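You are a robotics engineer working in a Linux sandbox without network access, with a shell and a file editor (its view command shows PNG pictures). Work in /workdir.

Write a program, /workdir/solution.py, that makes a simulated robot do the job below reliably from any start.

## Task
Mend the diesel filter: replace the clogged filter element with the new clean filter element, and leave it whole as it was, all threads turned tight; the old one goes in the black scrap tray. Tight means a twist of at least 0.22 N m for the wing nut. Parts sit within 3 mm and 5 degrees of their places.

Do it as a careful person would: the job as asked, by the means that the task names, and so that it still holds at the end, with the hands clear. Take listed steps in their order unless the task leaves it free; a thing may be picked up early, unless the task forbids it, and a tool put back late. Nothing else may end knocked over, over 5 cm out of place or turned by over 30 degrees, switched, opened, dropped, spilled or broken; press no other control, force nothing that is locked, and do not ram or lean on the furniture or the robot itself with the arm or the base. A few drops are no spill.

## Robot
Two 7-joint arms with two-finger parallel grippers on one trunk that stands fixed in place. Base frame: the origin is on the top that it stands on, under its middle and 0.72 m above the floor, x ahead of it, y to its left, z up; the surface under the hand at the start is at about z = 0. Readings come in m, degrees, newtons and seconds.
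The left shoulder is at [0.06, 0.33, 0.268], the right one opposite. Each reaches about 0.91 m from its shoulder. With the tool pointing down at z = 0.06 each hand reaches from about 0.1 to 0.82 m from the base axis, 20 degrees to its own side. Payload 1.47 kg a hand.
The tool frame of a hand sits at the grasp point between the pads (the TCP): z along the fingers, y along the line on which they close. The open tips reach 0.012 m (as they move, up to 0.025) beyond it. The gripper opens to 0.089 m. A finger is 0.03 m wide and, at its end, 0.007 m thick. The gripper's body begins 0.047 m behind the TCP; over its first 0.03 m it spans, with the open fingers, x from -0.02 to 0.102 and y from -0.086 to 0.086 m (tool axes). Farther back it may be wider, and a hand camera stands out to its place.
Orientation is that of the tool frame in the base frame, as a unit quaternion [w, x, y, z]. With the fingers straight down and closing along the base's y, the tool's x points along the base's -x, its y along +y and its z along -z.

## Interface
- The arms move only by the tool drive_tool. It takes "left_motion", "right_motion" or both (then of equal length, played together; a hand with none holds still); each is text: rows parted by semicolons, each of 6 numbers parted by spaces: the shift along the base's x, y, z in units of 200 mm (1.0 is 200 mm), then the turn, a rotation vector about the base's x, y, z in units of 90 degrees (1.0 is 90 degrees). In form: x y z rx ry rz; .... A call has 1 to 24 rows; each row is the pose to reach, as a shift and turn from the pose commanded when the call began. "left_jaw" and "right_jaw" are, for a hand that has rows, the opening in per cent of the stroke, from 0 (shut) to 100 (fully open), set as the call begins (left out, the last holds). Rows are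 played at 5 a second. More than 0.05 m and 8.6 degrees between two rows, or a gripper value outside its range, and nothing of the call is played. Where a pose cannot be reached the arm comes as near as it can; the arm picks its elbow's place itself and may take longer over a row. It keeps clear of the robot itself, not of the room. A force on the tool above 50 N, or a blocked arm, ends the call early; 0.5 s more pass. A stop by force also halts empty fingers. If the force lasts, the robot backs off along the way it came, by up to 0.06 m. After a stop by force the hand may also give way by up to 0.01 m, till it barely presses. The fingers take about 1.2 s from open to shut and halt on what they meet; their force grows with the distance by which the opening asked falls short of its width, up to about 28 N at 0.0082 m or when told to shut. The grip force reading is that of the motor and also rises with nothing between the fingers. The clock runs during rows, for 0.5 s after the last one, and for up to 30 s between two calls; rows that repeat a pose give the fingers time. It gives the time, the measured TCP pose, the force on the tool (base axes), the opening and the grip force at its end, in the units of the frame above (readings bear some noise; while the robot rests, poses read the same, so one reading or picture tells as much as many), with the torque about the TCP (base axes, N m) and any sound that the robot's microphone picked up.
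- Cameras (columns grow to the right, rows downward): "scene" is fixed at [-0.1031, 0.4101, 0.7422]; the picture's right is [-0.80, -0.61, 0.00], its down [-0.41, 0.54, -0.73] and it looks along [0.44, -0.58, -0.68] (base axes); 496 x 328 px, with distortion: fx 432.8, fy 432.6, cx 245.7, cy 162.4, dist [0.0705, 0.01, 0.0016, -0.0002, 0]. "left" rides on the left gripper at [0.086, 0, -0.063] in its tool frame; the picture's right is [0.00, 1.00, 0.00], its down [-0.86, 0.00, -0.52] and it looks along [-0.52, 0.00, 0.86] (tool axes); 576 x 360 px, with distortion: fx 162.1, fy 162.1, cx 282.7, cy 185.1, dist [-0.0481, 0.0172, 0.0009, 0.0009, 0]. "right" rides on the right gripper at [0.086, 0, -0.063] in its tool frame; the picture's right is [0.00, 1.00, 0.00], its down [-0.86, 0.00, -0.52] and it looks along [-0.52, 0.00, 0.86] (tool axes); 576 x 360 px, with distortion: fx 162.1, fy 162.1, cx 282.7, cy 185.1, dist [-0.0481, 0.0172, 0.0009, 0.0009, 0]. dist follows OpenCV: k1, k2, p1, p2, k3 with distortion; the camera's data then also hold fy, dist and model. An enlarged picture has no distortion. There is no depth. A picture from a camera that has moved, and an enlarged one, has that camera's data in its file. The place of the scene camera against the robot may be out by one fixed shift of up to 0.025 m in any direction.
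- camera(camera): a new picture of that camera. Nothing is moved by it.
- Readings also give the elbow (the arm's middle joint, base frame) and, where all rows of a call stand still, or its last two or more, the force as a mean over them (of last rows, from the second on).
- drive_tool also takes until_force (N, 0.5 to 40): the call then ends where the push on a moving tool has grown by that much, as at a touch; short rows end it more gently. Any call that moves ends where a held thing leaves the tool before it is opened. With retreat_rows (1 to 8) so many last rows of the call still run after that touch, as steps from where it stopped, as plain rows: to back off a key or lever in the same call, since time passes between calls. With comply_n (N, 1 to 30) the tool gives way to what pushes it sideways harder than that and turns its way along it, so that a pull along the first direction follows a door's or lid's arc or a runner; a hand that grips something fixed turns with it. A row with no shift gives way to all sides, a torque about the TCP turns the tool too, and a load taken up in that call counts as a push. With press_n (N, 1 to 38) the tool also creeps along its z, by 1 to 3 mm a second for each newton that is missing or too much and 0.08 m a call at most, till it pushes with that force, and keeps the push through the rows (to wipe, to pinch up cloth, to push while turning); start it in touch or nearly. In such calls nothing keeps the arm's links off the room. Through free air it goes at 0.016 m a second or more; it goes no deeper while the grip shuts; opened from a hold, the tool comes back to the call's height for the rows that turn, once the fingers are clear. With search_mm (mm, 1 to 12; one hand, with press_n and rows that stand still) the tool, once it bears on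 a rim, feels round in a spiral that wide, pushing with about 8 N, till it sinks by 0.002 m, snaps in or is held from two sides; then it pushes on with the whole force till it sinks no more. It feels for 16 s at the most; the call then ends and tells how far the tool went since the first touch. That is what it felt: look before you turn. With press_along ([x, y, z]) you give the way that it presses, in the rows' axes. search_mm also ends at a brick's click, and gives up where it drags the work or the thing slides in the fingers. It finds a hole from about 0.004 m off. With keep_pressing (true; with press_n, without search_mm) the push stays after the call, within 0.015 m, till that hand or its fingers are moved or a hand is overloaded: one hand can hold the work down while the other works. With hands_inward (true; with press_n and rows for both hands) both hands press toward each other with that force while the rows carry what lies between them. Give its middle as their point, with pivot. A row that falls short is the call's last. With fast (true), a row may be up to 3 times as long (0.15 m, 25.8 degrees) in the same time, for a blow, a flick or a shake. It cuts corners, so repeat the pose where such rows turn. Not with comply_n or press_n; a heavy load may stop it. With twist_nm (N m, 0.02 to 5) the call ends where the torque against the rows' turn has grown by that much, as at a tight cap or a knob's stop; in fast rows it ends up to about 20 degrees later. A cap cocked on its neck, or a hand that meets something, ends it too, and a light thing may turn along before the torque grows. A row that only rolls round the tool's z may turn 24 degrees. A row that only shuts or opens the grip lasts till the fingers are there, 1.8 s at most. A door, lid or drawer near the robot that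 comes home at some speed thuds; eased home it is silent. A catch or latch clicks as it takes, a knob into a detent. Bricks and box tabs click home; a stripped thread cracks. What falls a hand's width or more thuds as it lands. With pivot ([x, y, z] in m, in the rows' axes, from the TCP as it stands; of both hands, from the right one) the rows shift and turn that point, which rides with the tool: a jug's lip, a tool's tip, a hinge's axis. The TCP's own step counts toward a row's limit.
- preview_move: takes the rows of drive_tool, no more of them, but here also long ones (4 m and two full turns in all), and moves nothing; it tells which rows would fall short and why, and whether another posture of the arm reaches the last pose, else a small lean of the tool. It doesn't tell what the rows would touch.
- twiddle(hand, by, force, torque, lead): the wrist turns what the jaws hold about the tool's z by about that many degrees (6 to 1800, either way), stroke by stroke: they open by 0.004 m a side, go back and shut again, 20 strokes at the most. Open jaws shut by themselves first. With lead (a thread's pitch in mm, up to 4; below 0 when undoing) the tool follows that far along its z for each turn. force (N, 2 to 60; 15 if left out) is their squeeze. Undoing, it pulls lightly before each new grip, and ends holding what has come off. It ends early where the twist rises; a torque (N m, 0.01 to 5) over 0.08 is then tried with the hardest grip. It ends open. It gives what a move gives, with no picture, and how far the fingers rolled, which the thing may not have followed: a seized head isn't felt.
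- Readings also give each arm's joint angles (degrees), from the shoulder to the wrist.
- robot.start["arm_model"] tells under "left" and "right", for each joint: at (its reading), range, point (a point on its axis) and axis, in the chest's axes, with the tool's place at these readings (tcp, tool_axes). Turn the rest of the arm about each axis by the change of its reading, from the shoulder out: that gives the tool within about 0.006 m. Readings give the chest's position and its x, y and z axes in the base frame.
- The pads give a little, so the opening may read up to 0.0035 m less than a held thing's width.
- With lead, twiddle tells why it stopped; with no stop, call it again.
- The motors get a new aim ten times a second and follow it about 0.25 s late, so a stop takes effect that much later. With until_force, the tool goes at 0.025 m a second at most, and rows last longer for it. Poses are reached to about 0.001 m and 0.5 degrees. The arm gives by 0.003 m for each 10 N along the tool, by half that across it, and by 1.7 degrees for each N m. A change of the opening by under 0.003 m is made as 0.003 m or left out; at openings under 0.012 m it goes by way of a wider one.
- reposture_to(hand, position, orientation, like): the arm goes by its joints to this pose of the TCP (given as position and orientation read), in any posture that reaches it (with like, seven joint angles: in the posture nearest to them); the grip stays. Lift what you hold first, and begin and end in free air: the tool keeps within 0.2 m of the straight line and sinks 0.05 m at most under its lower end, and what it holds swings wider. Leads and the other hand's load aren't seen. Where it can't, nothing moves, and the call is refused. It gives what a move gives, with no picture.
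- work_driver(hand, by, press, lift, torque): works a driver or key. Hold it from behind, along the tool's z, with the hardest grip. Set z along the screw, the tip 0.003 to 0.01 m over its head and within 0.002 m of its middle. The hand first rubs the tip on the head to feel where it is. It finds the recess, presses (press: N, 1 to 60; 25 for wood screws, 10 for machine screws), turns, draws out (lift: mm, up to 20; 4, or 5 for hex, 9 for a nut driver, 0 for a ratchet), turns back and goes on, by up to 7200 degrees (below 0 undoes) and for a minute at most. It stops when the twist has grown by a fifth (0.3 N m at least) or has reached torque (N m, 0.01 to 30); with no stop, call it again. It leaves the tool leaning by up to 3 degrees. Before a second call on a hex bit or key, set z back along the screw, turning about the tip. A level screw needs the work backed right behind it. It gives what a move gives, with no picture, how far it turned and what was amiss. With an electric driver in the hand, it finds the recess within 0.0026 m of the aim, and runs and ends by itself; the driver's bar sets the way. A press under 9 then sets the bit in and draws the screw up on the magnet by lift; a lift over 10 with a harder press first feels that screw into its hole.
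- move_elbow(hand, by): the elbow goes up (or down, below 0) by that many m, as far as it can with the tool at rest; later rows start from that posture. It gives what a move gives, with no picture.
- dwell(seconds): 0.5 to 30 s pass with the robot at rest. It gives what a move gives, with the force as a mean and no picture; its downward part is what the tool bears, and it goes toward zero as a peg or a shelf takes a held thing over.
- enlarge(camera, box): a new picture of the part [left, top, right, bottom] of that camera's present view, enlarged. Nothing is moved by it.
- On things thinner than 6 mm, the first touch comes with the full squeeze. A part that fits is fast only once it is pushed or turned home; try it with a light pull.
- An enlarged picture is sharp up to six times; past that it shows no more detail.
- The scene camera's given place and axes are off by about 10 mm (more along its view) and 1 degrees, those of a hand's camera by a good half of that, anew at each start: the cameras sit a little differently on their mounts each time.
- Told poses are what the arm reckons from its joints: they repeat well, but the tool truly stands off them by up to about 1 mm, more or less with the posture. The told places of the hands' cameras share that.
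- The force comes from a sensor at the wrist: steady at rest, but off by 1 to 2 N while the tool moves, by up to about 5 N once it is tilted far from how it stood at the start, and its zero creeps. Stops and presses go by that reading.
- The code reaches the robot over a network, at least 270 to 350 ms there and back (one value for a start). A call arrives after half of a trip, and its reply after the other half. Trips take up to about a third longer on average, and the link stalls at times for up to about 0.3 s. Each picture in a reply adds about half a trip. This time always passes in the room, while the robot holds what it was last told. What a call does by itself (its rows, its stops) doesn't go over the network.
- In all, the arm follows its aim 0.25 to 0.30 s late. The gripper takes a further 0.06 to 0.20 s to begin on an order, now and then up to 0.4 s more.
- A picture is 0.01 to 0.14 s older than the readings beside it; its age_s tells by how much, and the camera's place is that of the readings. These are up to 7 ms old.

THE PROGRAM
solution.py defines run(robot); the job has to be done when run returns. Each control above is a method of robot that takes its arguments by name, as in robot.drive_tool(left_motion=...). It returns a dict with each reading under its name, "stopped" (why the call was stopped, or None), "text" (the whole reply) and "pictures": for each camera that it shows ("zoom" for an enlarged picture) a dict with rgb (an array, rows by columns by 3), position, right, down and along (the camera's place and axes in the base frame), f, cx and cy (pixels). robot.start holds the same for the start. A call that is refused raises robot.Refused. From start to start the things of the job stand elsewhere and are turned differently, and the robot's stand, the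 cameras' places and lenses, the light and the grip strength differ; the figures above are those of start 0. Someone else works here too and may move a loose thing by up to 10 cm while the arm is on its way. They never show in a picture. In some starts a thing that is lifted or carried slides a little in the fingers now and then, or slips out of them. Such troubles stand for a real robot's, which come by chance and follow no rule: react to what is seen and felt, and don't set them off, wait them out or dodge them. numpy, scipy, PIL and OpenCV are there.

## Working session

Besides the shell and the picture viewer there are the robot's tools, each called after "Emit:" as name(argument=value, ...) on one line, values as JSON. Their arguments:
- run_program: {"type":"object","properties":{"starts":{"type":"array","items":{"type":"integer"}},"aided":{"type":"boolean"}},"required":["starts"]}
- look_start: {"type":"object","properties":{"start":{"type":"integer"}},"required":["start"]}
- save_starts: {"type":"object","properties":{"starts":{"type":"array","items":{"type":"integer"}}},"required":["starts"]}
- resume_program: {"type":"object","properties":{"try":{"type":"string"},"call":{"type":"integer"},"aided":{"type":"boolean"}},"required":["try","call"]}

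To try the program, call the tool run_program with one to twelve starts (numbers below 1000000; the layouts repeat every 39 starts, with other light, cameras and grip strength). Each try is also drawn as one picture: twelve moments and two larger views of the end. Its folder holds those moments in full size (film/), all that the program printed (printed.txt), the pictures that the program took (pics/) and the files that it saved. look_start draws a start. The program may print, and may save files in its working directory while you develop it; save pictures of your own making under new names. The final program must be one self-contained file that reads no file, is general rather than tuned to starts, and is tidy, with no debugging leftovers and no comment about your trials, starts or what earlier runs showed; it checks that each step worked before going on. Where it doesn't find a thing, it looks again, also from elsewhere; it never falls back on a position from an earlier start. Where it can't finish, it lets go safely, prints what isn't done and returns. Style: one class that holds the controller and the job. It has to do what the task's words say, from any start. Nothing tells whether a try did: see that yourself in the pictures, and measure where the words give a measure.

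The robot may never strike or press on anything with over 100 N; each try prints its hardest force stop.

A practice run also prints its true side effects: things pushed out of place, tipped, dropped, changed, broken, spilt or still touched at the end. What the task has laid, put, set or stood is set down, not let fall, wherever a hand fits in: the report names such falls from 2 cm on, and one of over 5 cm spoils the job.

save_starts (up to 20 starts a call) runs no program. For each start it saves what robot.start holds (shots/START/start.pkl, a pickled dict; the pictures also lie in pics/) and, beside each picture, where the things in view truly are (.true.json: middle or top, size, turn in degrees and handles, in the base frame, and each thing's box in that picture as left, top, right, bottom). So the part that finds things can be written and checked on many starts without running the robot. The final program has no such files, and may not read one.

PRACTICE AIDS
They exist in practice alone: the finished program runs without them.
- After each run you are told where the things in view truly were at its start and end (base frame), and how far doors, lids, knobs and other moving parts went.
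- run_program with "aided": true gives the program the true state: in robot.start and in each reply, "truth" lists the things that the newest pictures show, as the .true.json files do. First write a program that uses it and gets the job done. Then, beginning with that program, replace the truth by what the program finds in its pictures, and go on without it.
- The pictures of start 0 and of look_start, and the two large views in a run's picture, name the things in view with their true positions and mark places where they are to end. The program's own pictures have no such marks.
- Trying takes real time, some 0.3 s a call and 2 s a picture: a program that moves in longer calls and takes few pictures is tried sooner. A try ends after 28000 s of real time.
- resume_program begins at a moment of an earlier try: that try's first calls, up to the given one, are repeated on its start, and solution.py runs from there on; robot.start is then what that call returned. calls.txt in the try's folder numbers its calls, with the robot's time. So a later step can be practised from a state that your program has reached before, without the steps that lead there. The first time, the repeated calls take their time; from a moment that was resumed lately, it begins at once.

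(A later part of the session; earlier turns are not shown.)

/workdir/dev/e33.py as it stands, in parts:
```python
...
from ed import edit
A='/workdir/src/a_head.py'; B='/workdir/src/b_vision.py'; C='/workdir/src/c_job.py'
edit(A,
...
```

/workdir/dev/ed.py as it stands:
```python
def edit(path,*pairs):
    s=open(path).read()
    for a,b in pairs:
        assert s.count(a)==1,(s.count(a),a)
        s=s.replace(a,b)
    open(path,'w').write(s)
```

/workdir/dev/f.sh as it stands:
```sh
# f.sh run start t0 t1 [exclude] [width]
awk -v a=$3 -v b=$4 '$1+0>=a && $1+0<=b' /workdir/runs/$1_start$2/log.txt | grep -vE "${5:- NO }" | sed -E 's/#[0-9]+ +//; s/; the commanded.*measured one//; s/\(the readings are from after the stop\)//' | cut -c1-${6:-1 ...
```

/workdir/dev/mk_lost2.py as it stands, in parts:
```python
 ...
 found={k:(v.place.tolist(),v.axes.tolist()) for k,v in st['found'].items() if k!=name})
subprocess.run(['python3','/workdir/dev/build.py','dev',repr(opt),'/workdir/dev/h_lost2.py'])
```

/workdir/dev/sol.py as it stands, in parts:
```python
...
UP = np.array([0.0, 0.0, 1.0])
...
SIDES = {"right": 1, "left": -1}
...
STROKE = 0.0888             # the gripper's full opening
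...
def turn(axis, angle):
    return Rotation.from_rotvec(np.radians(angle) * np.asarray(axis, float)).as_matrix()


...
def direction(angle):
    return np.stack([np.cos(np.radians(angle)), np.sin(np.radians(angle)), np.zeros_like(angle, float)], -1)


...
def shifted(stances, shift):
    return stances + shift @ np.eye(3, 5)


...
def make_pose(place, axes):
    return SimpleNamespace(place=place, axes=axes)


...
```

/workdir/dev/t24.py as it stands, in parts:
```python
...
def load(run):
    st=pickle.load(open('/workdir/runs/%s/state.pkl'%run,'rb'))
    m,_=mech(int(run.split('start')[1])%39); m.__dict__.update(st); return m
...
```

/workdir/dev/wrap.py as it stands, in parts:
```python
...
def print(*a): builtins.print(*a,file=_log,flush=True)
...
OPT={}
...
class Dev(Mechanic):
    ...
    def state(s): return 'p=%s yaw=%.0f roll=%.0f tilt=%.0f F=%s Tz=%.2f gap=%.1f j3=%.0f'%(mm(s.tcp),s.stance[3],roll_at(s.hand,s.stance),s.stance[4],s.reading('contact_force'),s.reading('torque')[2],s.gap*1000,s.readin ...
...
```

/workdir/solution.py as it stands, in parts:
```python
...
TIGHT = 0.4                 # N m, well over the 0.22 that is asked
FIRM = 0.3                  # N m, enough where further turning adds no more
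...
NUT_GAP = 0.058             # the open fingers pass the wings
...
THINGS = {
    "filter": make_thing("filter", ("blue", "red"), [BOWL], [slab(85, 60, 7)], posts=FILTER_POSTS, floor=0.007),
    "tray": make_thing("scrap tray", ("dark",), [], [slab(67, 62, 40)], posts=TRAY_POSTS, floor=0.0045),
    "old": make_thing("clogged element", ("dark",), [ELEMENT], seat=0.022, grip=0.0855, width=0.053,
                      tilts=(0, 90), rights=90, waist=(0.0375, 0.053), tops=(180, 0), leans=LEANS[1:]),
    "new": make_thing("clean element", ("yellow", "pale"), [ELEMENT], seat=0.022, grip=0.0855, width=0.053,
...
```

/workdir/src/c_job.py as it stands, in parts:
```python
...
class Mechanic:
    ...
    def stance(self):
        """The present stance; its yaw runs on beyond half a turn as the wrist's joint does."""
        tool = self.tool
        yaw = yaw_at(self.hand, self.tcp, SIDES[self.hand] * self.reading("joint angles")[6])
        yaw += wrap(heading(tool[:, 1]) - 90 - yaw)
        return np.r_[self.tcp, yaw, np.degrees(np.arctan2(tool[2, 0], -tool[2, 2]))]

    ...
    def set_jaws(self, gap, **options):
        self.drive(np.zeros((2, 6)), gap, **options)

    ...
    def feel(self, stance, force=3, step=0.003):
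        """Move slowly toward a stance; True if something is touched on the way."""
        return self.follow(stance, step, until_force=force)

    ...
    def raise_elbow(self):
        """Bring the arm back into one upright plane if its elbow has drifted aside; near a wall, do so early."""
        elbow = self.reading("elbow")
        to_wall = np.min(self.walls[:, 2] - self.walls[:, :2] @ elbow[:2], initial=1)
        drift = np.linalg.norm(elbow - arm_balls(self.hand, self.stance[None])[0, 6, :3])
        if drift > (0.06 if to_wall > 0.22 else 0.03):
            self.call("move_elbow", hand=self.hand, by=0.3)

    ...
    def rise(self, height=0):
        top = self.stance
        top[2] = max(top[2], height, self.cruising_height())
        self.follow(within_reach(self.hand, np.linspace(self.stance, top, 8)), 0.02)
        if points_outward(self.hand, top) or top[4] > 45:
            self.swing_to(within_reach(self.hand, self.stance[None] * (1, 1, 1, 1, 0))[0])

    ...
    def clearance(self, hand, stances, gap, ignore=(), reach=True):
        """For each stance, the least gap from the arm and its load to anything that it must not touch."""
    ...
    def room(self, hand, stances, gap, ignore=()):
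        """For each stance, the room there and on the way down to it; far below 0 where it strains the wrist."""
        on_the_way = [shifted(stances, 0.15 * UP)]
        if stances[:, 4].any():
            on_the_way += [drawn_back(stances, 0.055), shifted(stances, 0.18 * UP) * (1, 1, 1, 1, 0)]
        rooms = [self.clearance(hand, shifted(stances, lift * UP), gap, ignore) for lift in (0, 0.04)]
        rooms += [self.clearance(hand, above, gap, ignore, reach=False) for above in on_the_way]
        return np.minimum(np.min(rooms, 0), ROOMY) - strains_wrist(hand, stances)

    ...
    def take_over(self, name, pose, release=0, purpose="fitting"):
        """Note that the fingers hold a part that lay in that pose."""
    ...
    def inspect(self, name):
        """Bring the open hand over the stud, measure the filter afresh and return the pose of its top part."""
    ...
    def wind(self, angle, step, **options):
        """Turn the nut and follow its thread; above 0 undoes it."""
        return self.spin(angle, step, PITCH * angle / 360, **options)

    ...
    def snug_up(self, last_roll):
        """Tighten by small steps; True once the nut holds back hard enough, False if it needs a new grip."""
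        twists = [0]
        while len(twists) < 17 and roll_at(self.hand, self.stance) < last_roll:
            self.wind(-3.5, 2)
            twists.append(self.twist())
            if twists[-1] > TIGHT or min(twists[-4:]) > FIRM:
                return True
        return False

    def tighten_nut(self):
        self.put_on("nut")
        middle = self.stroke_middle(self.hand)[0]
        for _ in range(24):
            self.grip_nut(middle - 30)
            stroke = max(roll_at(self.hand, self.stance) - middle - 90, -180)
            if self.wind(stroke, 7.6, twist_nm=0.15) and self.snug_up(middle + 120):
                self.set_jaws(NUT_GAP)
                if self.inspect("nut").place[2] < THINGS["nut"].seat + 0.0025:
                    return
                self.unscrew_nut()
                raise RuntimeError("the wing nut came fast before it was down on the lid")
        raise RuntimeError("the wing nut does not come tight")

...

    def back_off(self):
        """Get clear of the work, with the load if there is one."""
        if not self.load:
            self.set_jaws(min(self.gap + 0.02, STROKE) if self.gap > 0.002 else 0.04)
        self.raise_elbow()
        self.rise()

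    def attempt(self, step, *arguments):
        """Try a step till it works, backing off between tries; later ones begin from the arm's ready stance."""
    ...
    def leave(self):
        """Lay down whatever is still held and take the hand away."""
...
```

View /workdir/dev/m.png

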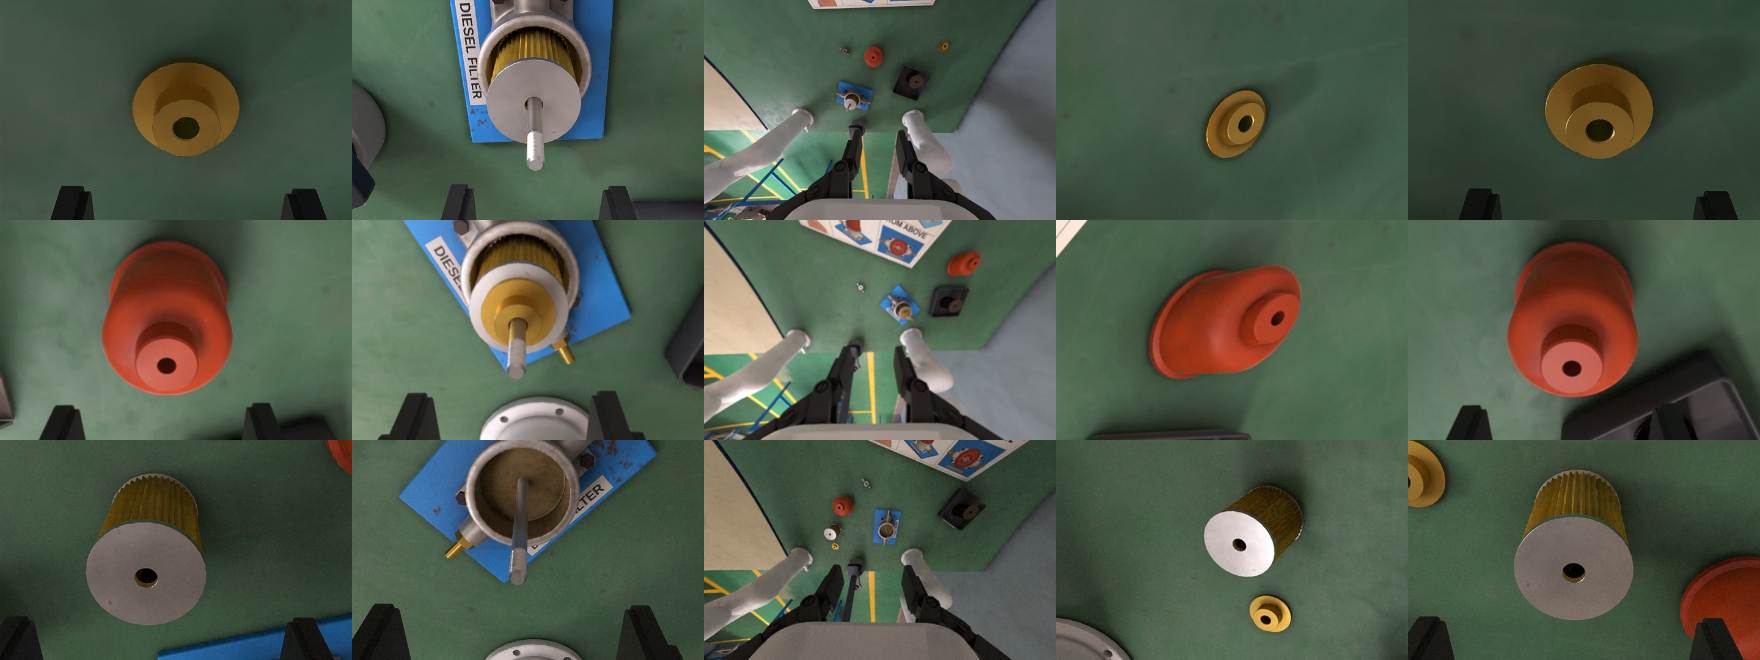

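```bash
cd /workdir && python3 - <<'E'
import sys; sys.path.insert(0,'dev')
from ed import edit
edit('src/c_job.py',
('''        """Tighten by small steps; True once the nut holds back hard enough, False if it needs a new grip."""''',
 '''        """Tighten by small steps till the nut holds back hard enough and return its twist; 0 if it needs a new grip."""'''),
('''            if twists[-1] > TIGHT or min(twists[-4:]) > FIRM:
                return True
        return False
''','''            if twists[-1] > TIGHT or min(twists[-4:]) > FIRM:
                return twists[-1]
        return 0
'''),
('''            if self.wind(stroke, 7.6, twist_nm=0.15) and self.snug_up(middle + 120):
                self.set_jaws(NUT_GAP)
                if self.inspect("nut").place[2] < THINGS["nut"].seat + 0.0025:
                    return
''','''            twist = self.snug_up(middle + 120) if self.wind(stroke, 7.6, twist_nm=0.15) else 0
            if twist:
                self.set_jaws(NUT_GAP)
                if self.inspect("nut").place[2] < THINGS["nut"].seat + 0.0025:
                    print(f"The wing nut is down on the lid, with a twist of {twist:.2f} N m.")
                    return
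'''))
E
python3 dev/build.py final; awk 'length>120{print FILENAME": "FNR": "length}' solution.py
```

```text
(no output)
```

Emit:
run_program(starts=[207,208,209,210,211,212,213,214,215,216,217,218])

```text
start 207: the program ran to its end; ended at 1046 s after 543 calls; force stops 0; side effects: none; picture: runs/044_start207/film.png
truly, at the start (base frame, m): filter bowl middle [0.165, -0.179, 0.076], turned -35.0 degrees; clean filter element middle [0.102, -0.019, 0.038], turned 140.0 degrees; filter lid middle [0.165, -0.179, 0.091], turned -35.0 degrees; wing nut middle [0.165, -0.179, 0.147], turned -35.0 degrees; scrap top [0.329, -0.362, 0.004], turned -85.0 degrees; black scrap tray middle [0.329, -0.362, 0.02], turned -85.0 degrees; leaflet middle [0.5, -0.053, 0.133], turned -48.0 degrees
truly, at the end (base frame, m): filter bowl middle [0.165, -0.179, 0.076], turned -35.0 degrees; clean filter element middle [0.165, -0.178, 0.06], turned -144.0 degrees; filter lid middle [0.166, -0.178, 0.091], turned 131.0 degrees; wing nut middle [0.165, -0.179, 0.147], turned 112.0 degrees; clogged filter element middle [0.329, -0.362, 0.042], turned -103.0 degrees; scrap top [0.329, -0.362, 0.004], turned -85.0 degrees; black scrap tray middle [0.329, -0.362, 0.02], turned -85.0 degrees; leaflet middle [0.5, -0.053, 0.133], turned -48.0 degrees
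Trying again: the part has slipped from the fingers.
The wing nut is down on the lid, with a twist of 0.51 N m.
The filter has its clean element and is tight; the clogged element is in the scrap tray.

start 208: the program ran to its end; ended at 1147 s after 594 calls; force stops 0; side effects: none; picture: runs/044_start208/film.png
truly, at the start (base frame, m): filter bowl middle [0.229, -0.253, 0.076], turned -61.0 degrees; clean filter element middle [0.347, -0.135, 0.038], turned -58.0 degrees; filter lid middle [0.229, -0.253, 0.091], turned -61.0 degrees; wing nut middle [0.229, -0.253, 0.147], turned -61.0 degrees; scrap top [0.467, -0.313, 0.004], turned -54.0 degrees; leaflet middle [0.532, -0.014, 0.133], turned -25.0 degrees; black scrap tray middle [0.467, -0.313, 0.02], turned -54.0 degrees
truly, at the end (base frame, m): filter bowl middle [0.229, -0.253, 0.076], turned -61.0 degrees; clean filter element middle [0.23, -0.253, 0.06], turned -70.0 degrees; filter lid middle [0.23, -0.253, 0.091], turned -79.0 degrees; wing nut middle [0.229, -0.253, 0.147], turned 84.0 degrees; clogged filter element middle [0.468, -0.313, 0.042], turned -81.0 degrees; scrap top [0.467, -0.313, 0.004], turned -54.0 degrees; black scrap tray middle [0.467, -0.313, 0.02], turned -54.0 degrees
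Trying again: the part has slipped from the fingers.
Trying again: the part has slipped from the fingers.
Trying again: the part has slipped from the fingers.
The wing nut is down on the lid, with a twist of 0.46 N m.
The filter has its clean element and is tight; the clogged element is in the scrap tray.

start 209: the program ran to its end; ended at 1110 s after 561 calls; force stops 0; side effects: none; picture: runs/044_start209/film.png
truly, at the start (base frame, m): filter bowl middle [0.277, 0.112, 0.076], turned -146.0 degrees; clean filter element middle [0.187, 0.334, 0.038], turned -49.0 degrees; filter lid middle [0.277, 0.112, 0.091], turned -146.0 degrees; wing nut middle [0.277, 0.112, 0.147], turned -146.0 degrees; scrap top [0.124, -0.154, 0.004], turned -71.0 degrees; leaflet middle [0.551, -0.018, 0.133], turned -77.0 degrees
truly, at the end (base frame, m): filter bowl middle [0.277, 0.112, 0.076], turned -146.0 degrees; clean filter element middle [0.277, 0.112, 0.06], turned 10.0 degrees; brass clamp cup middle [0.277, 0.113, 0.105], turned -161.0 degrees; filter lid middle [0.278, 0.113, 0.091], turned -146.0 degrees; wing nut middle [0.277, 0.112, 0.147], turned -54.0 degrees; clogged filter element middle [0.135, -0.129, 0.042], turned -174.0 degrees; scrap top [0.124, -0.154, 0.004], turned -71.0 degrees; leaflet middle [0.551, -0.018, 0.133], turned -77.0 degrees; black scrap tray middle [0.124, -0.154, 0.02], turned -71.0 degrees
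Trying again: the part has slipped from the fingers.
The wing nut is down on the lid, with a twist of 0.48 N m.
The filter has its clean element and is tight; the clogged element is in the scrap tray.

start 210: the program ran to its end; ended at 926 s after 485 calls; force stops 0; side effects: none; picture: runs/044_start210/film.png
truly, at the start (base frame, m): filter bowl middle [0.171, -0.006, 0.076], turned -134.0 degrees; clean filter element middle [0.335, 0.15, 0.038], turned 2.0 degrees; filter lid middle [0.171, -0.006, 0.091], turned -134.0 degrees; wing nut middle [0.171, -0.006, 0.147], turned -134.0 degrees; scrap top [0.254, -0.297, 0.004], turned -94.0 degrees; leaflet middle [0.571, 0.079, 0.133], turned -96.0 degrees; black scrap tray middle [0.254, -0.297, 0.02], turned -94.0 degrees
truly, at the end (base frame, m): filter bowl middle [0.171, -0.006, 0.076], turned -134.0 degrees; clean filter element middle [0.171, -0.005, 0.06], turned 8.0 degrees; filter lid middle [0.171, -0.005, 0.091], turned -135.0 degrees; wing nut middle [0.171, -0.006, 0.147], turned -45.0 degrees; clogged filter element middle [0.276, -0.279, 0.042], turned -179.0 degrees; scrap top [0.254, -0.297, 0.004], turned -94.0 degrees; black scrap tray middle [0.254, -0.297, 0.02], turned -94.0 degrees
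The wing nut is down on the lid, with a twist of 0.41 N m.
The filter has its clean element and is tight; the clogged element is in the scrap tray.

start 211: the program ran to its end; ended at 954 s after 483 calls; force stops 0; side effects: none; picture: runs/044_start211/film.png
truly, at the start (base frame, m): filter bowl middle [0.291, -0.255, 0.076], turned -135.0 degrees; clean filter element middle [0.221, -0.08, 0.038], turned -107.0 degrees; filter lid middle [0.291, -0.255, 0.091], turned -135.0 degrees; wing nut middle [0.291, -0.255, 0.147], turned -135.0 degrees; scrap top [0.236, -0.474, 0.004], turned -81.0 degrees; black scrap tray middle [0.236, -0.474, 0.02], turned -81.0 degrees
truly, at the end (base frame, m): filter bowl middle [0.291, -0.255, 0.076], turned -135.0 degrees; clean filter element middle [0.291, -0.255, 0.06], turned -151.0 degrees; filter lid middle [0.291, -0.254, 0.091], turned -135.0 degrees; wing nut middle [0.291, -0.255, 0.147], turned -97.0 degrees; clogged filter element middle [0.237, -0.474, 0.042], turned 154.0 degrees; scrap top [0.236, -0.474, 0.004], turned -81.0 degrees; black scrap tray middle [0.236, -0.474, 0.02], turned -81.0 degrees; leaflet middle [0.629, -0.318, 0.133], turned -95.0 degrees
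The wing nut is down on the lid, with a twist of 0.37 N m.
The filter has its clean element and is tight; the clogged element is in the scrap tray.

start 212: the program ran to its end; ended at 545 s after 283 calls; force stops 0; side effects: ff cup is still touched; picture: runs/044_start212/film.png
truly, at the start (base frame, m): filter bowl middle [0.148, -0.15, 0.076], turned -116.0 degrees; clean filter element middle [0.302, -0.233, 0.038], turned 44.0 degrees; filter lid middle [0.148, -0.15, 0.091], turned -116.0 degrees; wing nut middle [0.148, -0.15, 0.147], turned -116.0 degrees; scrap top [0.278, -0.417, 0.004], turned -102.0 degrees; black scrap tray middle [0.278, -0.417, 0.02], turned -102.0 degrees; leaflet middle [0.612, -0.118, 0.133], turned -81.0 degrees
truly, at the end (base frame, m): filter bowl middle [0.148, -0.15, 0.076], turned -116.0 degrees; clean filter element middle [0.148, -0.149, 0.06], turned 87.0 degrees; brass clamp cup middle [0.066, 0.027, 0.011], turned -1.0 degrees; filter lid middle [0.351, -0.12, 0.045], turned -154.0 degrees; clogged filter element middle [0.28, -0.417, 0.042], turned 170.0 degrees; scrap top [0.278, -0.417, 0.004], turned -102.0 degrees
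Trying again: the part has slipped from the fingers.
Trying again: the arm could not follow its way.
Trying again: the arm could not follow its way.
Trying again: the arm could not follow its way.
Trying again: the arm could not follow its way.
Trying again: the arm could not follow its way.
Trying again: the arm could not follow its way.
Trying again: the arm could not follow its way.
Giving up: the arm could not follow its way. Not done: put on the clamp cup, put on the lid, put on the wing nut, tighten the wing nut.
The hand could not be taken clear: the arm could not follow its way.

start 213: the program ran to its end; ended at 966 s after 484 calls; force stops 0; side effects: none; picture: runs/044_start213/film.png
truly, at the start (base frame, m): filter bowl middle [0.203, 0.105, 0.076], turned -126.0 degrees; clean filter element middle [0.224, 0.304, 0.038], turned -35.0 degrees; filter lid middle [0.203, 0.105, 0.091], turned -126.0 degrees; wing nut middle [0.203, 0.105, 0.147], turned -126.0 degrees; scrap top [0.174, -0.114, 0.004], turned -97.0 degrees; leaflet middle [0.523, -0.076, 0.133], turned -108.0 degrees; black scrap tray middle [0.174, -0.114, 0.02], turned -97.0 degrees
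truly, at the end (base frame, m): filter bowl middle [0.202, 0.105, 0.076], turned -126.0 degrees; clean filter element middle [0.202, 0.106, 0.06], turned 68.0 degrees; filter lid middle [0.202, 0.105, 0.091], turned -125.0 degrees; wing nut middle [0.202, 0.105, 0.147], turned -44.0 degrees; clogged filter element middle [0.195, -0.098, 0.042], turned -135.0 degrees; scrap top [0.174, -0.114, 0.004], turned -97.0 degrees; black scrap tray middle [0.174, -0.114, 0.02], turned -97.0 degrees; leaflet middle [0.523, -0.076, 0.133], turned -108.0 degrees
The wing nut is down on the lid, with a twist of 0.46 N m.
The filter has its clean element and is tight; the clogged element is in the scrap tray.

start 214: the program ran to its end; ended at 940 s after 491 calls; force stops 0; side effects: none; picture: runs/044_start214/film.png
truly, at the start (base frame, m): filter bowl middle [0.252, -0.278, 0.076], turned -44.0 degrees; clean filter element middle [0.269, -0.06, 0.038], turned -133.0 degrees; filter lid middle [0.252, -0.278, 0.091], turned -44.0 degrees; wing nut middle [0.252, -0.278, 0.147], turned -44.0 degrees; scrap top [0.448, -0.471, 0.004], turned -53.0 degrees; leaflet middle [0.563, -0.041, 0.133], turned -65.0 degrees; black scrap tray middle [0.448, -0.471, 0.02], turned -53.0 degrees
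truly, at the end (base frame, m): filter bowl middle [0.252, -0.278, 0.076], turned -44.0 degrees; clean filter element middle [0.253, -0.277, 0.06], turned -167.0 degrees; filter lid middle [0.252, -0.277, 0.091], turned -44.0 degrees; wing nut middle [0.252, -0.278, 0.147], turned 84.0 degrees; clogged filter element middle [0.458, -0.475, 0.042], turned -79.0 degrees; scrap top [0.448, -0.471, 0.004], turned -53.0 degrees; black scrap tray middle [0.448, -0.471, 0.02], turned -53.0 degrees
The wing nut is down on the lid, with a twist of 0.43 N m.
The filter has its clean element and is tight; the clogged element is in the scrap tray.

start 215: the program ran to its end; ended at 1202 s after 588 calls; force stops 0; side effects: none; picture: runs/044_start215/film.png
truly, at the start (base frame, m): filter bowl middle [0.283, -0.2, 0.076], turned -58.0 degrees; clean filter element middle [0.167, 0.046, 0.038], turned -154.0 degrees; filter lid middle [0.283, -0.2, 0.091], turned -58.0 degrees; wing nut middle [0.283, -0.2, 0.147], turned -58.0 degrees; scrap top [0.234, -0.411, 0.004], turned -104.0 degrees; black scrap tray middle [0.234, -0.411, 0.02], turned -104.0 degrees; leaflet middle [0.582, -0.097, 0.133], turned -76.0 degrees
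truly, at the end (base frame, m): filter bowl middle [0.283, -0.2, 0.076], turned -58.0 degrees; clean filter element middle [0.284, -0.2, 0.06], turned 167.0 degrees; filter lid middle [0.283, -0.2, 0.091], turned -124.0 degrees; wing nut middle [0.283, -0.2, 0.147], turned 96.0 degrees; clogged filter element middle [0.25, -0.436, 0.042], turned -114.0 degrees; scrap top [0.234, -0.411, 0.004], turned -104.0 degrees; black scrap tray middle [0.234, -0.411, 0.02], turned -104.0 degrees; leaflet middle [0.582, -0.097, 0.133], turned -76.0 degrees
Trying again: the part has slipped from the fingers.
Trying again: the part has slipped from the fingers.
The wing nut is down on the lid, with a twist of 0.41 N m.
The filter has its clean element and is tight; the clogged element is in the scrap tray.

start 216: the program ran to its end; ended at 974 s after 489 calls; force stops 0; side effects: none; picture: runs/044_start216/film.png
truly, at the start (base frame, m): filter bowl middle [0.181, -0.02, 0.076], turned -89.0 degrees; clean filter element middle [0.199, 0.153, 0.038], turned 100.0 degrees; filter lid middle [0.181, -0.02, 0.091], turned -89.0 degrees; wing nut middle [0.181, -0.02, 0.147], turned -89.0 degrees; scrap top [0.252, -0.232, 0.004], turned -118.0 degrees; leaflet middle [0.517, -0.095, 0.133], turned -73.0 degrees; black scrap tray middle [0.252, -0.232, 0.02], turned -118.0 degrees
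truly, at the end (base frame, m): filter bowl middle [0.181, -0.021, 0.076], turned -89.0 degrees; clean filter element middle [0.181, -0.02, 0.06], turned 101.0 degrees; filter lid middle [0.181, -0.02, 0.091], turned -87.0 degrees; wing nut middle [0.181, -0.021, 0.147], turned -49.0 degrees; clogged filter element middle [0.262, -0.214, 0.042], turned -130.0 degrees; scrap top [0.252, -0.232, 0.004], turned -118.0 degrees; black scrap tray middle [0.252, -0.232, 0.02], turned -118.0 degrees; leaflet middle [0.517, -0.095, 0.133], turned -73.0 degrees
The wing nut is down on the lid, with a twist of 0.45 N m.
The filter has its clean element and is tight; the clogged element is in the scrap tray.

start 217: the program ran to its end; ended at 1010 s after 502 calls; force stops 0; side effects: none; picture: runs/044_start217/film.png
truly, at the start (base frame, m): filter bowl middle [0.162, -0.008, 0.076], turned -84.0 degrees; clean filter element middle [0.138, 0.195, 0.038], turned 124.0 degrees; filter lid middle [0.162, -0.008, 0.091], turned -84.0 degrees; wing nut middle [0.162, -0.008, 0.147], turned -84.0 degrees; scrap top [0.198, -0.22, 0.004], turned -74.0 degrees; leaflet middle [0.52, -0.039, 0.133], turned -111.0 degrees; black scrap tray middle [0.198, -0.22, 0.02], turned -74.0 degrees
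truly, at the end (base frame, m): filter bowl middle [0.162, -0.008, 0.076], turned -84.0 degrees; clean filter element middle [0.163, -0.008, 0.06], turned 80.0 degrees; filter lid middle [0.162, -0.008, 0.091], turned -89.0 degrees; wing nut middle [0.162, -0.008, 0.147], turned -46.0 degrees; clogged filter element middle [0.212, -0.194, 0.042], turned -89.0 degrees; scrap top [0.198, -0.22, 0.004], turned -74.0 degrees; black scrap tray middle [0.198, -0.22, 0.02], turned -74.0 degrees; leaflet middle [0.52, -0.039, 0.133], turned -111.0 degrees
The wing nut is down on the lid, with a twist of 0.40 N m.
The filter has its clean element and is tight; the clogged element is in the scrap tray.

start 218: the program ran to its end; ended at 1083 s after 541 calls; force stops 0; side effects: none; picture: runs/044_start218/film.png
truly, at the start (base frame, m): filter bowl middle [0.327, -0.162, 0.076], turned -43.0 degrees; clean filter element middle [0.209, -0.241, 0.038], turned 20.0 degrees; filter lid middle [0.327, -0.162, 0.091], turned -43.0 degrees; wing nut middle [0.327, -0.162, 0.147], turned -43.0 degrees; scrap top [0.377, -0.48, 0.004], turned -17.0 degrees; black scrap tray middle [0.377, -0.48, 0.02], turned -17.0 degrees; leaflet middle [0.514, 0.013, 0.133], turned -34.0 degrees
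truly, at the end (base frame, m): filter bowl middle [0.327, -0.162, 0.076], turned -43.0 degrees; clean filter element middle [0.328, -0.161, 0.06], turned 167.0 degrees; filter lid middle [0.328, -0.161, 0.091], turned -42.0 degrees; wing nut middle [0.327, -0.162, 0.147], turned 99.0 degrees; clogged filter element middle [0.379, -0.482, 0.042], turned -103.0 degrees; scrap top [0.377, -0.48, 0.004], turned -17.0 degrees; leaflet middle [0.514, 0.013, 0.133], turned -34.0 degrees
Trying again: the fingers have missed their hold.
The wing nut is down on the lid, with a twist of 0.43 N m.
The filter has its clean element and is tight; the clogged element is in the scrap tray.
```

```bash
cd /workdir; sed -n '225,283p' runs/044_start212/calls.txt | cut -c1-150 | tr '\n' ';'; ls runs/044_start212/pics | tail -16
```

```text
225 435.6 s move_elbow;226 436.0 s enlarge;227 438.2 s drive_tool;228 439.6 s move_elbow;229 441.5 s drive_tool;230 445.4 s drive_tool;231 448.1 s drive_tool;232 449.8 s drive_tool;233 451.5 s drive_tool;234 451.9 s enlarge;235 454.5 s drive_tool;236 456.8 s drive_tool;237 458.3 s drive_tool;238 458.7 s enlarge;239 460.7 s drive_tool;240 464.2 s drive_tool;241 465.5 s drive_tool;242 466.9 s drive_tool;243 468.9 s drive_tool;244 469.3 s enlarge;245 471.2 s drive_tool;246 473.7 s drive_tool;247 476.0 s drive_tool;248 477.3 s move_elbow;249 477.7 s enlarge;250 478.6 s enlarge;251 480.4 s drive_tool;252 481.7 s drive_tool;253 483.0 s drive_tool;254 484.4 s drive_tool;255 489.3 s drive_tool;256 494.2 s drive_tool;257 498.9 s drive_tool;258 503.3 s drive_tool;259 504.9 s drive_tool;260 505.2 s enlarge;261 507.2 s drive_tool;262 509.1 s drive_tool;263 510.4 s move_elbow;264 511.7 s drive_tool;265 512.0 s enlarge;266 520.5 s drive_tool;267 522.4 s drive_tool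;268 522.7 s enlarge;269 524.7 s drive_tool;270 528.2 s drive_tool;271 529.5 s drive_tool;272 530.8 s drive_tool;273 532.1 s drive_tool;274 534.2 s drive_tool;275 535.3 s drive_tool;276 536.4 s drive_tool;277 537.5 s drive_tool;278 538.6 s drive_tool;279 539.7 s drive_tool;280 540.8 s drive_tool;281 542.0 s drive_tool;282 543.2 s drive_tool;283 544.4 s drive_tool;276_zoom.json
276_zoom.png
281_zoom.json
281_zoom.png
287_zoom.json
287_zoom.png
292_zoom.json
292_zoom.png
293_zoom.json
293_zoom.png
304_zoom.json
304_zoom.png
310_zoom.json
310_zoom.png
313_zoom.json
313_zoom.png
```

View /workdir/runs/044_start212/film.png

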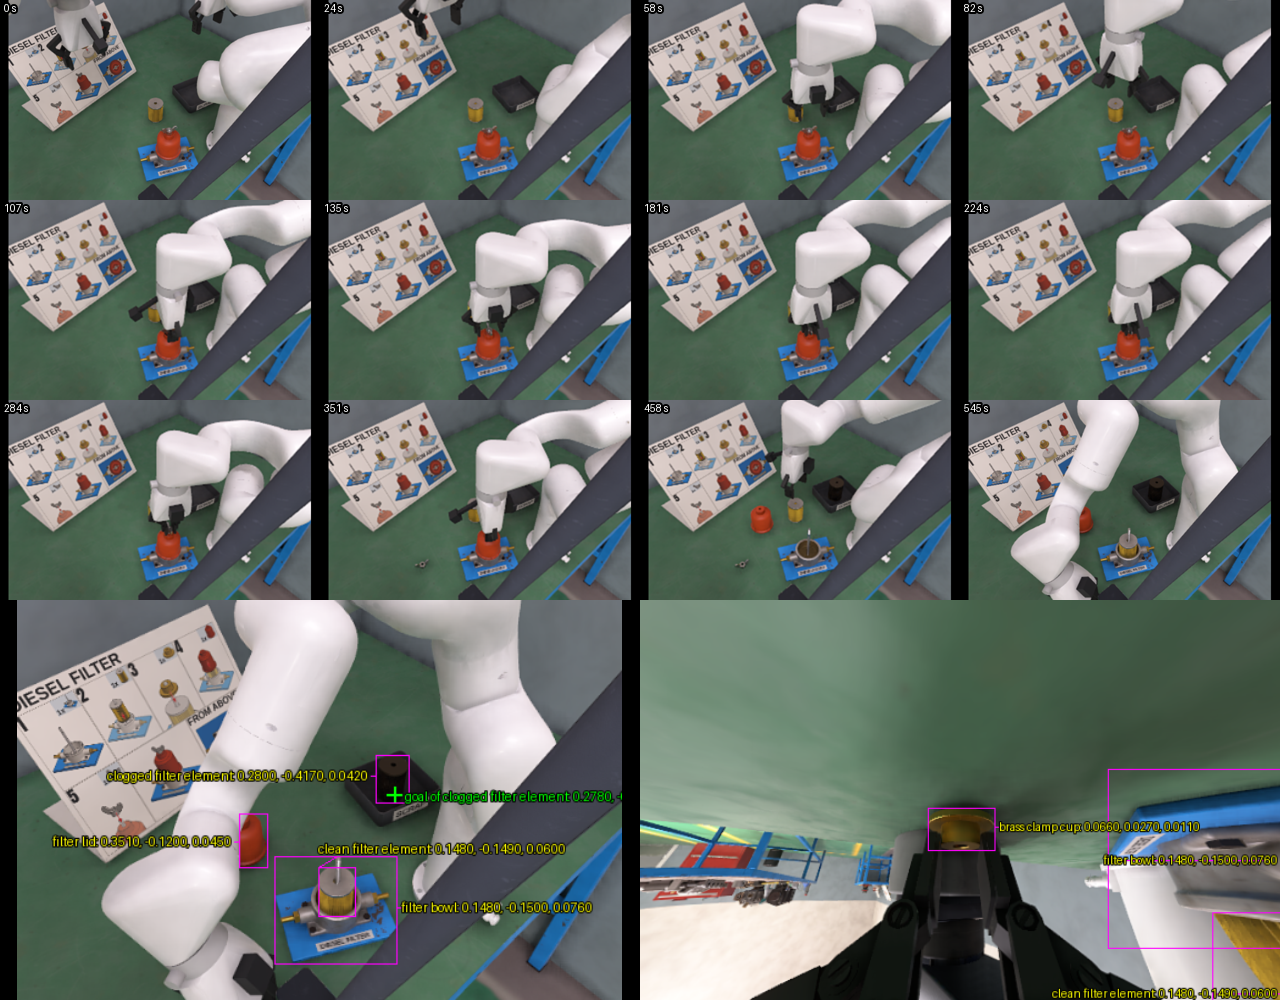

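```bash
cd /workdir && cp solution.py dev/final_044.py && ls runs/*_start{17,56,95,134,173}/state.pkl 2>/dev/null; cat > solution.py <<'E'
def run(robot):
    r=robot.dwell(seconds=0.5)
    print({k:r[k] for k in r if k.startswith('right')})
    for name,rows in (('up','0 0 0.1 0 0 0; 0 0 0.2 0 0 0; 0 0 0.3 0 0 0; 0 0 0.5 0 0 0'),('out','0.1 0 0 0 0 0; 0.2 0 0 0 0 0; 0.2 0 0.2 0 0 0; 0.2 0 0.4 0 0 0; 0.2 0 0.6 0 0 0')):
        print(name,robot.preview_move(right_motion=rows)['text'][:900])
    r=robot.drive_tool(right_motion='0 0 0.1 0 0 0; 0 0 0.2 0 0 0')
    print(r['text'][:1500])
E
```

```text
runs/026_start17/state.pkl
runs/031_start95/state.pkl
runs/036_start134/state.pkl
runs/037_start173/state.pkl
runs/038_start173/state.pkl
```

Emit:
resume_program(try="044_start212", call=275)

```text
start 212: the program ran to its end; ended at 539 s after 4 calls; force stops 0; side effects: ff cup is still touched; picture: runs/045_start212/film.png
truly, at the start (base frame, m): filter bowl middle [0.148, -0.15, 0.076], turned -116.0 degrees; clean filter element middle [0.302, -0.233, 0.038], turned 44.0 degrees; filter lid middle [0.148, -0.15, 0.091], turned -116.0 degrees; wing nut middle [0.148, -0.15, 0.147], turned -116.0 degrees; scrap top [0.278, -0.417, 0.004], turned -102.0 degrees; black scrap tray middle [0.278, -0.417, 0.02], turned -102.0 degrees; leaflet middle [0.612, -0.118, 0.133], turned -81.0 degrees
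truly, at the end (base frame, m): filter bowl middle [0.148, -0.15, 0.076], turned -116.0 degrees; clean filter element middle [0.148, -0.149, 0.06], turned 87.0 degrees; brass clamp cup middle [0.066, 0.027, 0.011], turned -1.0 degrees; filter lid middle [0.351, -0.12, 0.045], turned -154.0 degrees; clogged filter element middle [0.28, -0.417, 0.042], turned 170.0 degrees; scrap top [0.278, -0.417, 0.004], turned -102.0 degrees
{'right_position': [0.0748, 0.0316, 0.0406], 'right_orientation': [0.076, 0.925, 0.251, -0.276], 'right_contact_force': [0.1, -0.5, -0.3], 'right_mean force': [0.08, -0.42, -0.19], 'right_torque': [0.07, -0.04, -0.04], 'right_finger_gap': 0.0228, 'right_grip_force': 27.6, 'right_joint angles': [55.9, 18.1, 19.5, 130.9, 20.2, 58.0, 30.8], 'right_elbow': [0.1229, -0.206, 0.5312]}
up right hand would fall short: row 1, 2, 3, 4 (row 1: the arm would meet the robot's body; short by 0.02 m and 0.0 degrees; another posture of the arm reaches the last pose)
out every row is in reach
clock: 538.5
left_position: [-0.1282, 0.2616, 0.63]
left_orientation: [-0.001, -0.173, 0.985, -0.001]
left_contact_force: [-0.3, -0.4, 0.2]
left_torque: [0.08, -0.05, -0.01]
left_finger_gap: 0.0888
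left_grip_force: 0.1
left_joint angles: [152.5, -17.0, 3.9, 56.6, 1.7, 140.2, -2.5]
left_elbow: [0.0901, 0.3502, 0.5641]
right_position: [0.0748, 0.0316, 0.0406]
right_orientation: [0.076, 0.925, 0.251, -0.276]
right_contact_force: [0.0, -0.3, -0.3]
right_torque: [0.05, -0.05, -0.02]
right_finger_gap: 0.0228
right_grip_force: 27.7
right_joint angles: [55.9, 18.1, 19.5, 130.9, 20.2, 58.0, 30.8]
right_elbow: [0.1229, -0.206, 0.5312]
right hand out of reach, approached as far as the arm can: row 1 (row 1: the arm would meet the robot's body; short by 0.02 m and 0.0 degrees)
right joints allow a turn about the tool's z of: [10.0, 0.0]
chest position: [-0.0, 0.0, 0.2681]
chest axes: [[1.0, 0.0, 0.0], [0.0, 1.0, 0.0], [0.0, 0.0, 1.0]]
```

```bash
cd /workdir && grep -c "step_aside" src/c_job.py; python3 - <<'E'
import sys; sys.path.insert(0,'dev')
from ed import edit
edit('src/c_job.py',
('''        on_the_way = [shifted(stances, 0.15 * UP)]
''','''        on_the_way = [shifted(stances, lift * UP) for lift in (0.08, 0.15)]
'''),
('''    def back_off(self):
        """Get clear of the work, with the load if there is one."""
        if not self.load:
            self.set_jaws(min(self.gap + 0.02, STROKE) if self.gap > 0.002 else 0.04)
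        self.raise_elbow()
        self.rise()
''','''    def step_aside(self):
        """Feel a little way to the side from which the way up has most room."""
        upward = shifted(self.stance, np.arange(0, 0.16, 0.03)[:, None] * UP)
        ways = [shifted(upward, 0.04 * direction(angle)) for angle in range(0, 360, 30)]
        self.feel(max(ways, key=lambda way: self.clearance(self.hand, way, self.gap).sum())[0])

    def back_off(self):
        """Get clear of the work, with the load if there is one. The robot's own body can bar the way straight up."""
        if not self.load:
            self.set_jaws(min(self.gap + 0.02, STROKE) if self.gap > 0.002 else 0.04)
        try:
            self.raise_elbow()
            self.rise()
        except RuntimeError:
            self.step_aside()
            self.rise()
'''))
E
cat > dev/h_stuck.py <<'E'
    def test(s):
        s.hand='right'; s.stack=['new']; s.scrapped=True
        s.walls=np.array(OPT['walls']); s.leaflet=OPT['leaflet']
        s.bare=cv2.imdecode(np.frombuffer(bytes.fromhex(OPT['bare']),np.uint8),0)>0
        s.found={k:SimpleNamespace(place=np.array(p),axes=turn(UP,y),score=0.6) for k,(p,y) in OPT['found'].items()}
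        if OPT['stuck']:
            s.take_over('cup',make_pose(np.array([0.066,0.027,0.003]),np.eye(3)),s.stance[4],'moving')
        else:
            s.found['cup']=SimpleNamespace(place=np.array([0.066,0.027,0.0]),axes=np.eye(3),score=0.6); s.rise()
        for n in ('cup','lid'): s.attempt(s.put_on,n)
        s.leave()
_init=Dev.__init__
def _i(s,robot):
    st=dict(robot.start); pics={}
    for h in SIDES: r=robot.camera(camera=h); pics[h]=r['pictures'][h]
    st.update(robot.dwell(seconds=0.5)); st['pictures']=pics
    class R:
        def __getattr__(_,k): return st if k=='start' else getattr(robot,k)
    _init(s,R())
Dev.__init__=_i
E
cat > dev/mk_stuck.py <<'E'
import sys,pickle,subprocess
import numpy as np, cv2
st=pickle.load(open('/workdir/runs/036_start134/state.pkl','rb'))
opt=dict(main='test',jpg=1,stuck=int(sys.argv[1]),leaflet=np.round(st['leaflet'],4).tolist(),walls=st['walls'].tolist(),bare=cv2.imencode('.png',st['bare'].astype(np.uint8)*255)[1].tobytes().hex(),
 found=dict(filter=([0.148,-0.15,0],-116),tray=([0.278,-0.417,0],-102),old=([0.28,-0.417,0.0045],0),lid=([0.351,-0.12,0],-154)))
subprocess.run(['python3','/workdir/dev/build.py','dev',repr(opt),'/workdir/dev/h_stuck.py'])
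E
python3 dev/mk_stuck.py 1 && wc -l solution.py && awk 'length>120{print FILENAME": "FNR}' src/*.py
```

```text
0
1711 solution.py
```

Emit:
resume_program(try="044_start212", call=275, aided=true)

```text
start 212: the program ran to its end; ended at 735 s after 101 calls; force stops 0; side effects: none; picture: runs/046_start212/film.png
truly, at the start (base frame, m): filter bowl middle [0.148, -0.15, 0.076], turned -116.0 degrees; clean filter element middle [0.302, -0.233, 0.038], turned 44.0 degrees; filter lid middle [0.148, -0.15, 0.091], turned -116.0 degrees; wing nut middle [0.148, -0.15, 0.147], turned -116.0 degrees; scrap top [0.278, -0.417, 0.004], turned -102.0 degrees; black scrap tray middle [0.278, -0.417, 0.02], turned -102.0 degrees; leaflet middle [0.612, -0.118, 0.133], turned -81.0 degrees
truly, at the end (base frame, m): filter bowl middle [0.148, -0.15, 0.076], turned -116.0 degrees; clean filter element middle [0.148, -0.15, 0.06], turned 85.0 degrees; brass clamp cup middle [0.148, -0.149, 0.105], turned -112.0 degrees; filter lid middle [0.148, -0.15, 0.091], turned -116.0 degrees; wing nut middle [0.26, 0.021, 0.012], turned -104.0 degrees; clogged filter element middle [0.28, -0.417, 0.042], turned 170.0 degrees; scrap top [0.278, -0.417, 0.004], turned -102.0 degrees; black scrap tray middle [0.278, -0.417, 0.02], turned -102.0 degrees
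```

```bash
cd /workdir && sh dev/f.sh 046 212 0 640 " NO " 190 | head -50; tail -2 runs/046_start212/log.txt; python3 dev/mk_stuck.py 0
```

```text
 538 put_on cup
 538 set_aside
 538 easiest right [195.3 58.4 37.6] roll 10 tilt -33 merit 35
 538 set_down
 538 TIGHT -26 right [74.8 31.6 128.4] [-149.6  -33.3]
 543 KEY right hand out of reach, approached as far as the arm can row 1 (row 1: the arm would meet the robot's body; short by 0.034 m and 0.0 degrees)
 543 FAIL set_down the arm could not follow its way p=[74.8 31.7 40.6] yaw=-150 roll=57 tilt=-33 F=[ 0.  -0.5 -0.1] Tz=-0.03 gap=22.8 j3=20
Trying again: the arm could not follow its way.
 543 back_off
 543 TIGHT -30 right [74.8 31.7 40.6] [-149.6  -33.3]
 544 KEY right hand out of reach, approached as far as the arm can row 1 (row 1: the arm would meet the robot's body; short by 0.019 m and 0.0 degrees)
 548 feel 3 to z 40.6 free p=[94.1 65.9 41.2] yaw=-150 roll=55 tilt=-33 F=[-0.2 -0.6 -0.4] Tz=-0.04 gap=22.8 j3=18
 552 put_on cup
 552 set_aside
 552 easiest right [195.3 58.4 37.6] roll 10 tilt -33 merit 35
 552 set_down
 564 feel 6 to z 57.6 free p=[196.2 58.4 57.7] yaw=-119 roll=10 tilt=-33 F=[ 0.  -0.3 -0.2] Tz=0.00 gap=22.8 j3=19
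 566 feel 2.5 to z 29.6 TOUCH p=[195.1 58.7 37.7] yaw=-119 roll=10 tilt=-33 F=[ 0.1 -0.4  1. ] Tz=0.00 gap=22.8 j3=16
 570 fit[0] cup ok s=0.65 c=0.98 [198.7 55.6 0.0] y-0 t0 err=[7.7 5.6 0.0] tilt=0
 570 choose cup {'right': (28, -4), 'left': (-7, -44)}
 570 use right
 570 calibrate_camera
 580 elbow [ 76.8 -61.5   5.2 148.9   4.6  92.5  15.7]
 588 elbow [ 49.2 -61.   10.9 161.4  10.1  79.4  78.7]
 590 elbow [ 59.1 -59.8   4.1 164.    3.5  75.8  86.3]
 597 elbow [ 78.5 -61.  -11.8 163.7 -10.6  76.8  11.2]
 602 elbow [ 51.9 -53.2  -2.  161.3  -1.9  72.2 -57.8]
 605 mount [-8.2 -3.1 8.4 4.4 -13.8 -7.3] score 0.60 err=[-0.4 -0.1 0.0] tilt=0
 605 fetch cup
 605 pick_up cup
 605 hold fitting [198.7 55.6 30.0] roll -1 tilt 0 release 0 merit 35.0
 614 fit[7] cup ok s=0.70 c=0.98 [190.7 49.8 0.0] y-0 t0 err=[-0.3 -0.2 0.0] tilt=0
 620 feel 3 to z 30.0 free p=[190.9 51.0 29.4] yaw=-109 roll=0 tilt=-0 F=[ 0.1 -0.3  0.4] Tz=0.02 gap=48.0 j3=18
 626 shut p=[191.1 49.8 29.3] yaw=-110 roll=1 tilt=-0 F=[ 0.  -0.7  0.8] Tz=0.00 gap=22.8 j3=18
 626 fit[8] cup ok s=0.56 c=0.74 [190.9 49.3 -0.0] y31 t0 err=[-0.1 -0.7 -0.0] tilt=0
 626 load [-0.5 -0.0 29.3]
 628 slip_on_stud
 635 elbow [ 57.4 -28.7  12.2 145.3   6.8  63.2  63.6]
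 639 elbow [ 62.7 -50.    7.2 158.    5.5  71.9 141.7]
 639 fit[9] filter ok s=0.59 c=0.28 [147.7 -150.0 0.0] y-116 t0 err=[-0.3 0.0 0.0] tilt=0
 639 fit[10] cup ok s=0.59 c=0.78 [136.8 -106.3 183.2] y-116 t0 err=[-0.2 -0.3 0.2] tilt=1
 639 load [-0.5 -0.1 32.9]
END real 196 cpu 18 elbow-wall 0.251 right calibrate_camera 17 elbow-dev 0.164 right calibrate_camera 28
 728 #95  back_off
END real 196 cpu 18 elbow-wall 0.251 right calibrate_camera 17 elbow-dev 0.164 right calibrate_camera 28
```

Emit:
resume_program(try="044_start212", call=264, aided=true)

```text
start 212: the program ran to its end; ended at 735 s after 116 calls; force stops 0; side effects: none; picture: runs/047_start212/film.png
truly, at the start (base frame, m): filter bowl middle [0.148, -0.15, 0.076], turned -116.0 degrees; clean filter element middle [0.302, -0.233, 0.038], turned 44.0 degrees; filter lid middle [0.148, -0.15, 0.091], turned -116.0 degrees; wing nut middle [0.148, -0.15, 0.147], turned -116.0 degrees; scrap top [0.278, -0.417, 0.004], turned -102.0 degrees; black scrap tray middle [0.278, -0.417, 0.02], turned -102.0 degrees; leaflet middle [0.612, -0.118, 0.133], turned -81.0 degrees
truly, at the end (base frame, m): filter bowl middle [0.148, -0.15, 0.076], turned -116.0 degrees; clean filter element middle [0.148, -0.149, 0.06], turned 87.0 degrees; brass clamp cup middle [0.148, -0.15, 0.105], turned -111.0 degrees; filter lid middle [0.148, -0.149, 0.091], turned -116.0 degrees; wing nut middle [0.26, 0.021, 0.012], turned -104.0 degrees; clogged filter element middle [0.28, -0.417, 0.042], turned 170.0 degrees; scrap top [0.278, -0.417, 0.004], turned -102.0 degrees; black scrap tray middle [0.278, -0.417, 0.02], turned -102.0 degrees
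```

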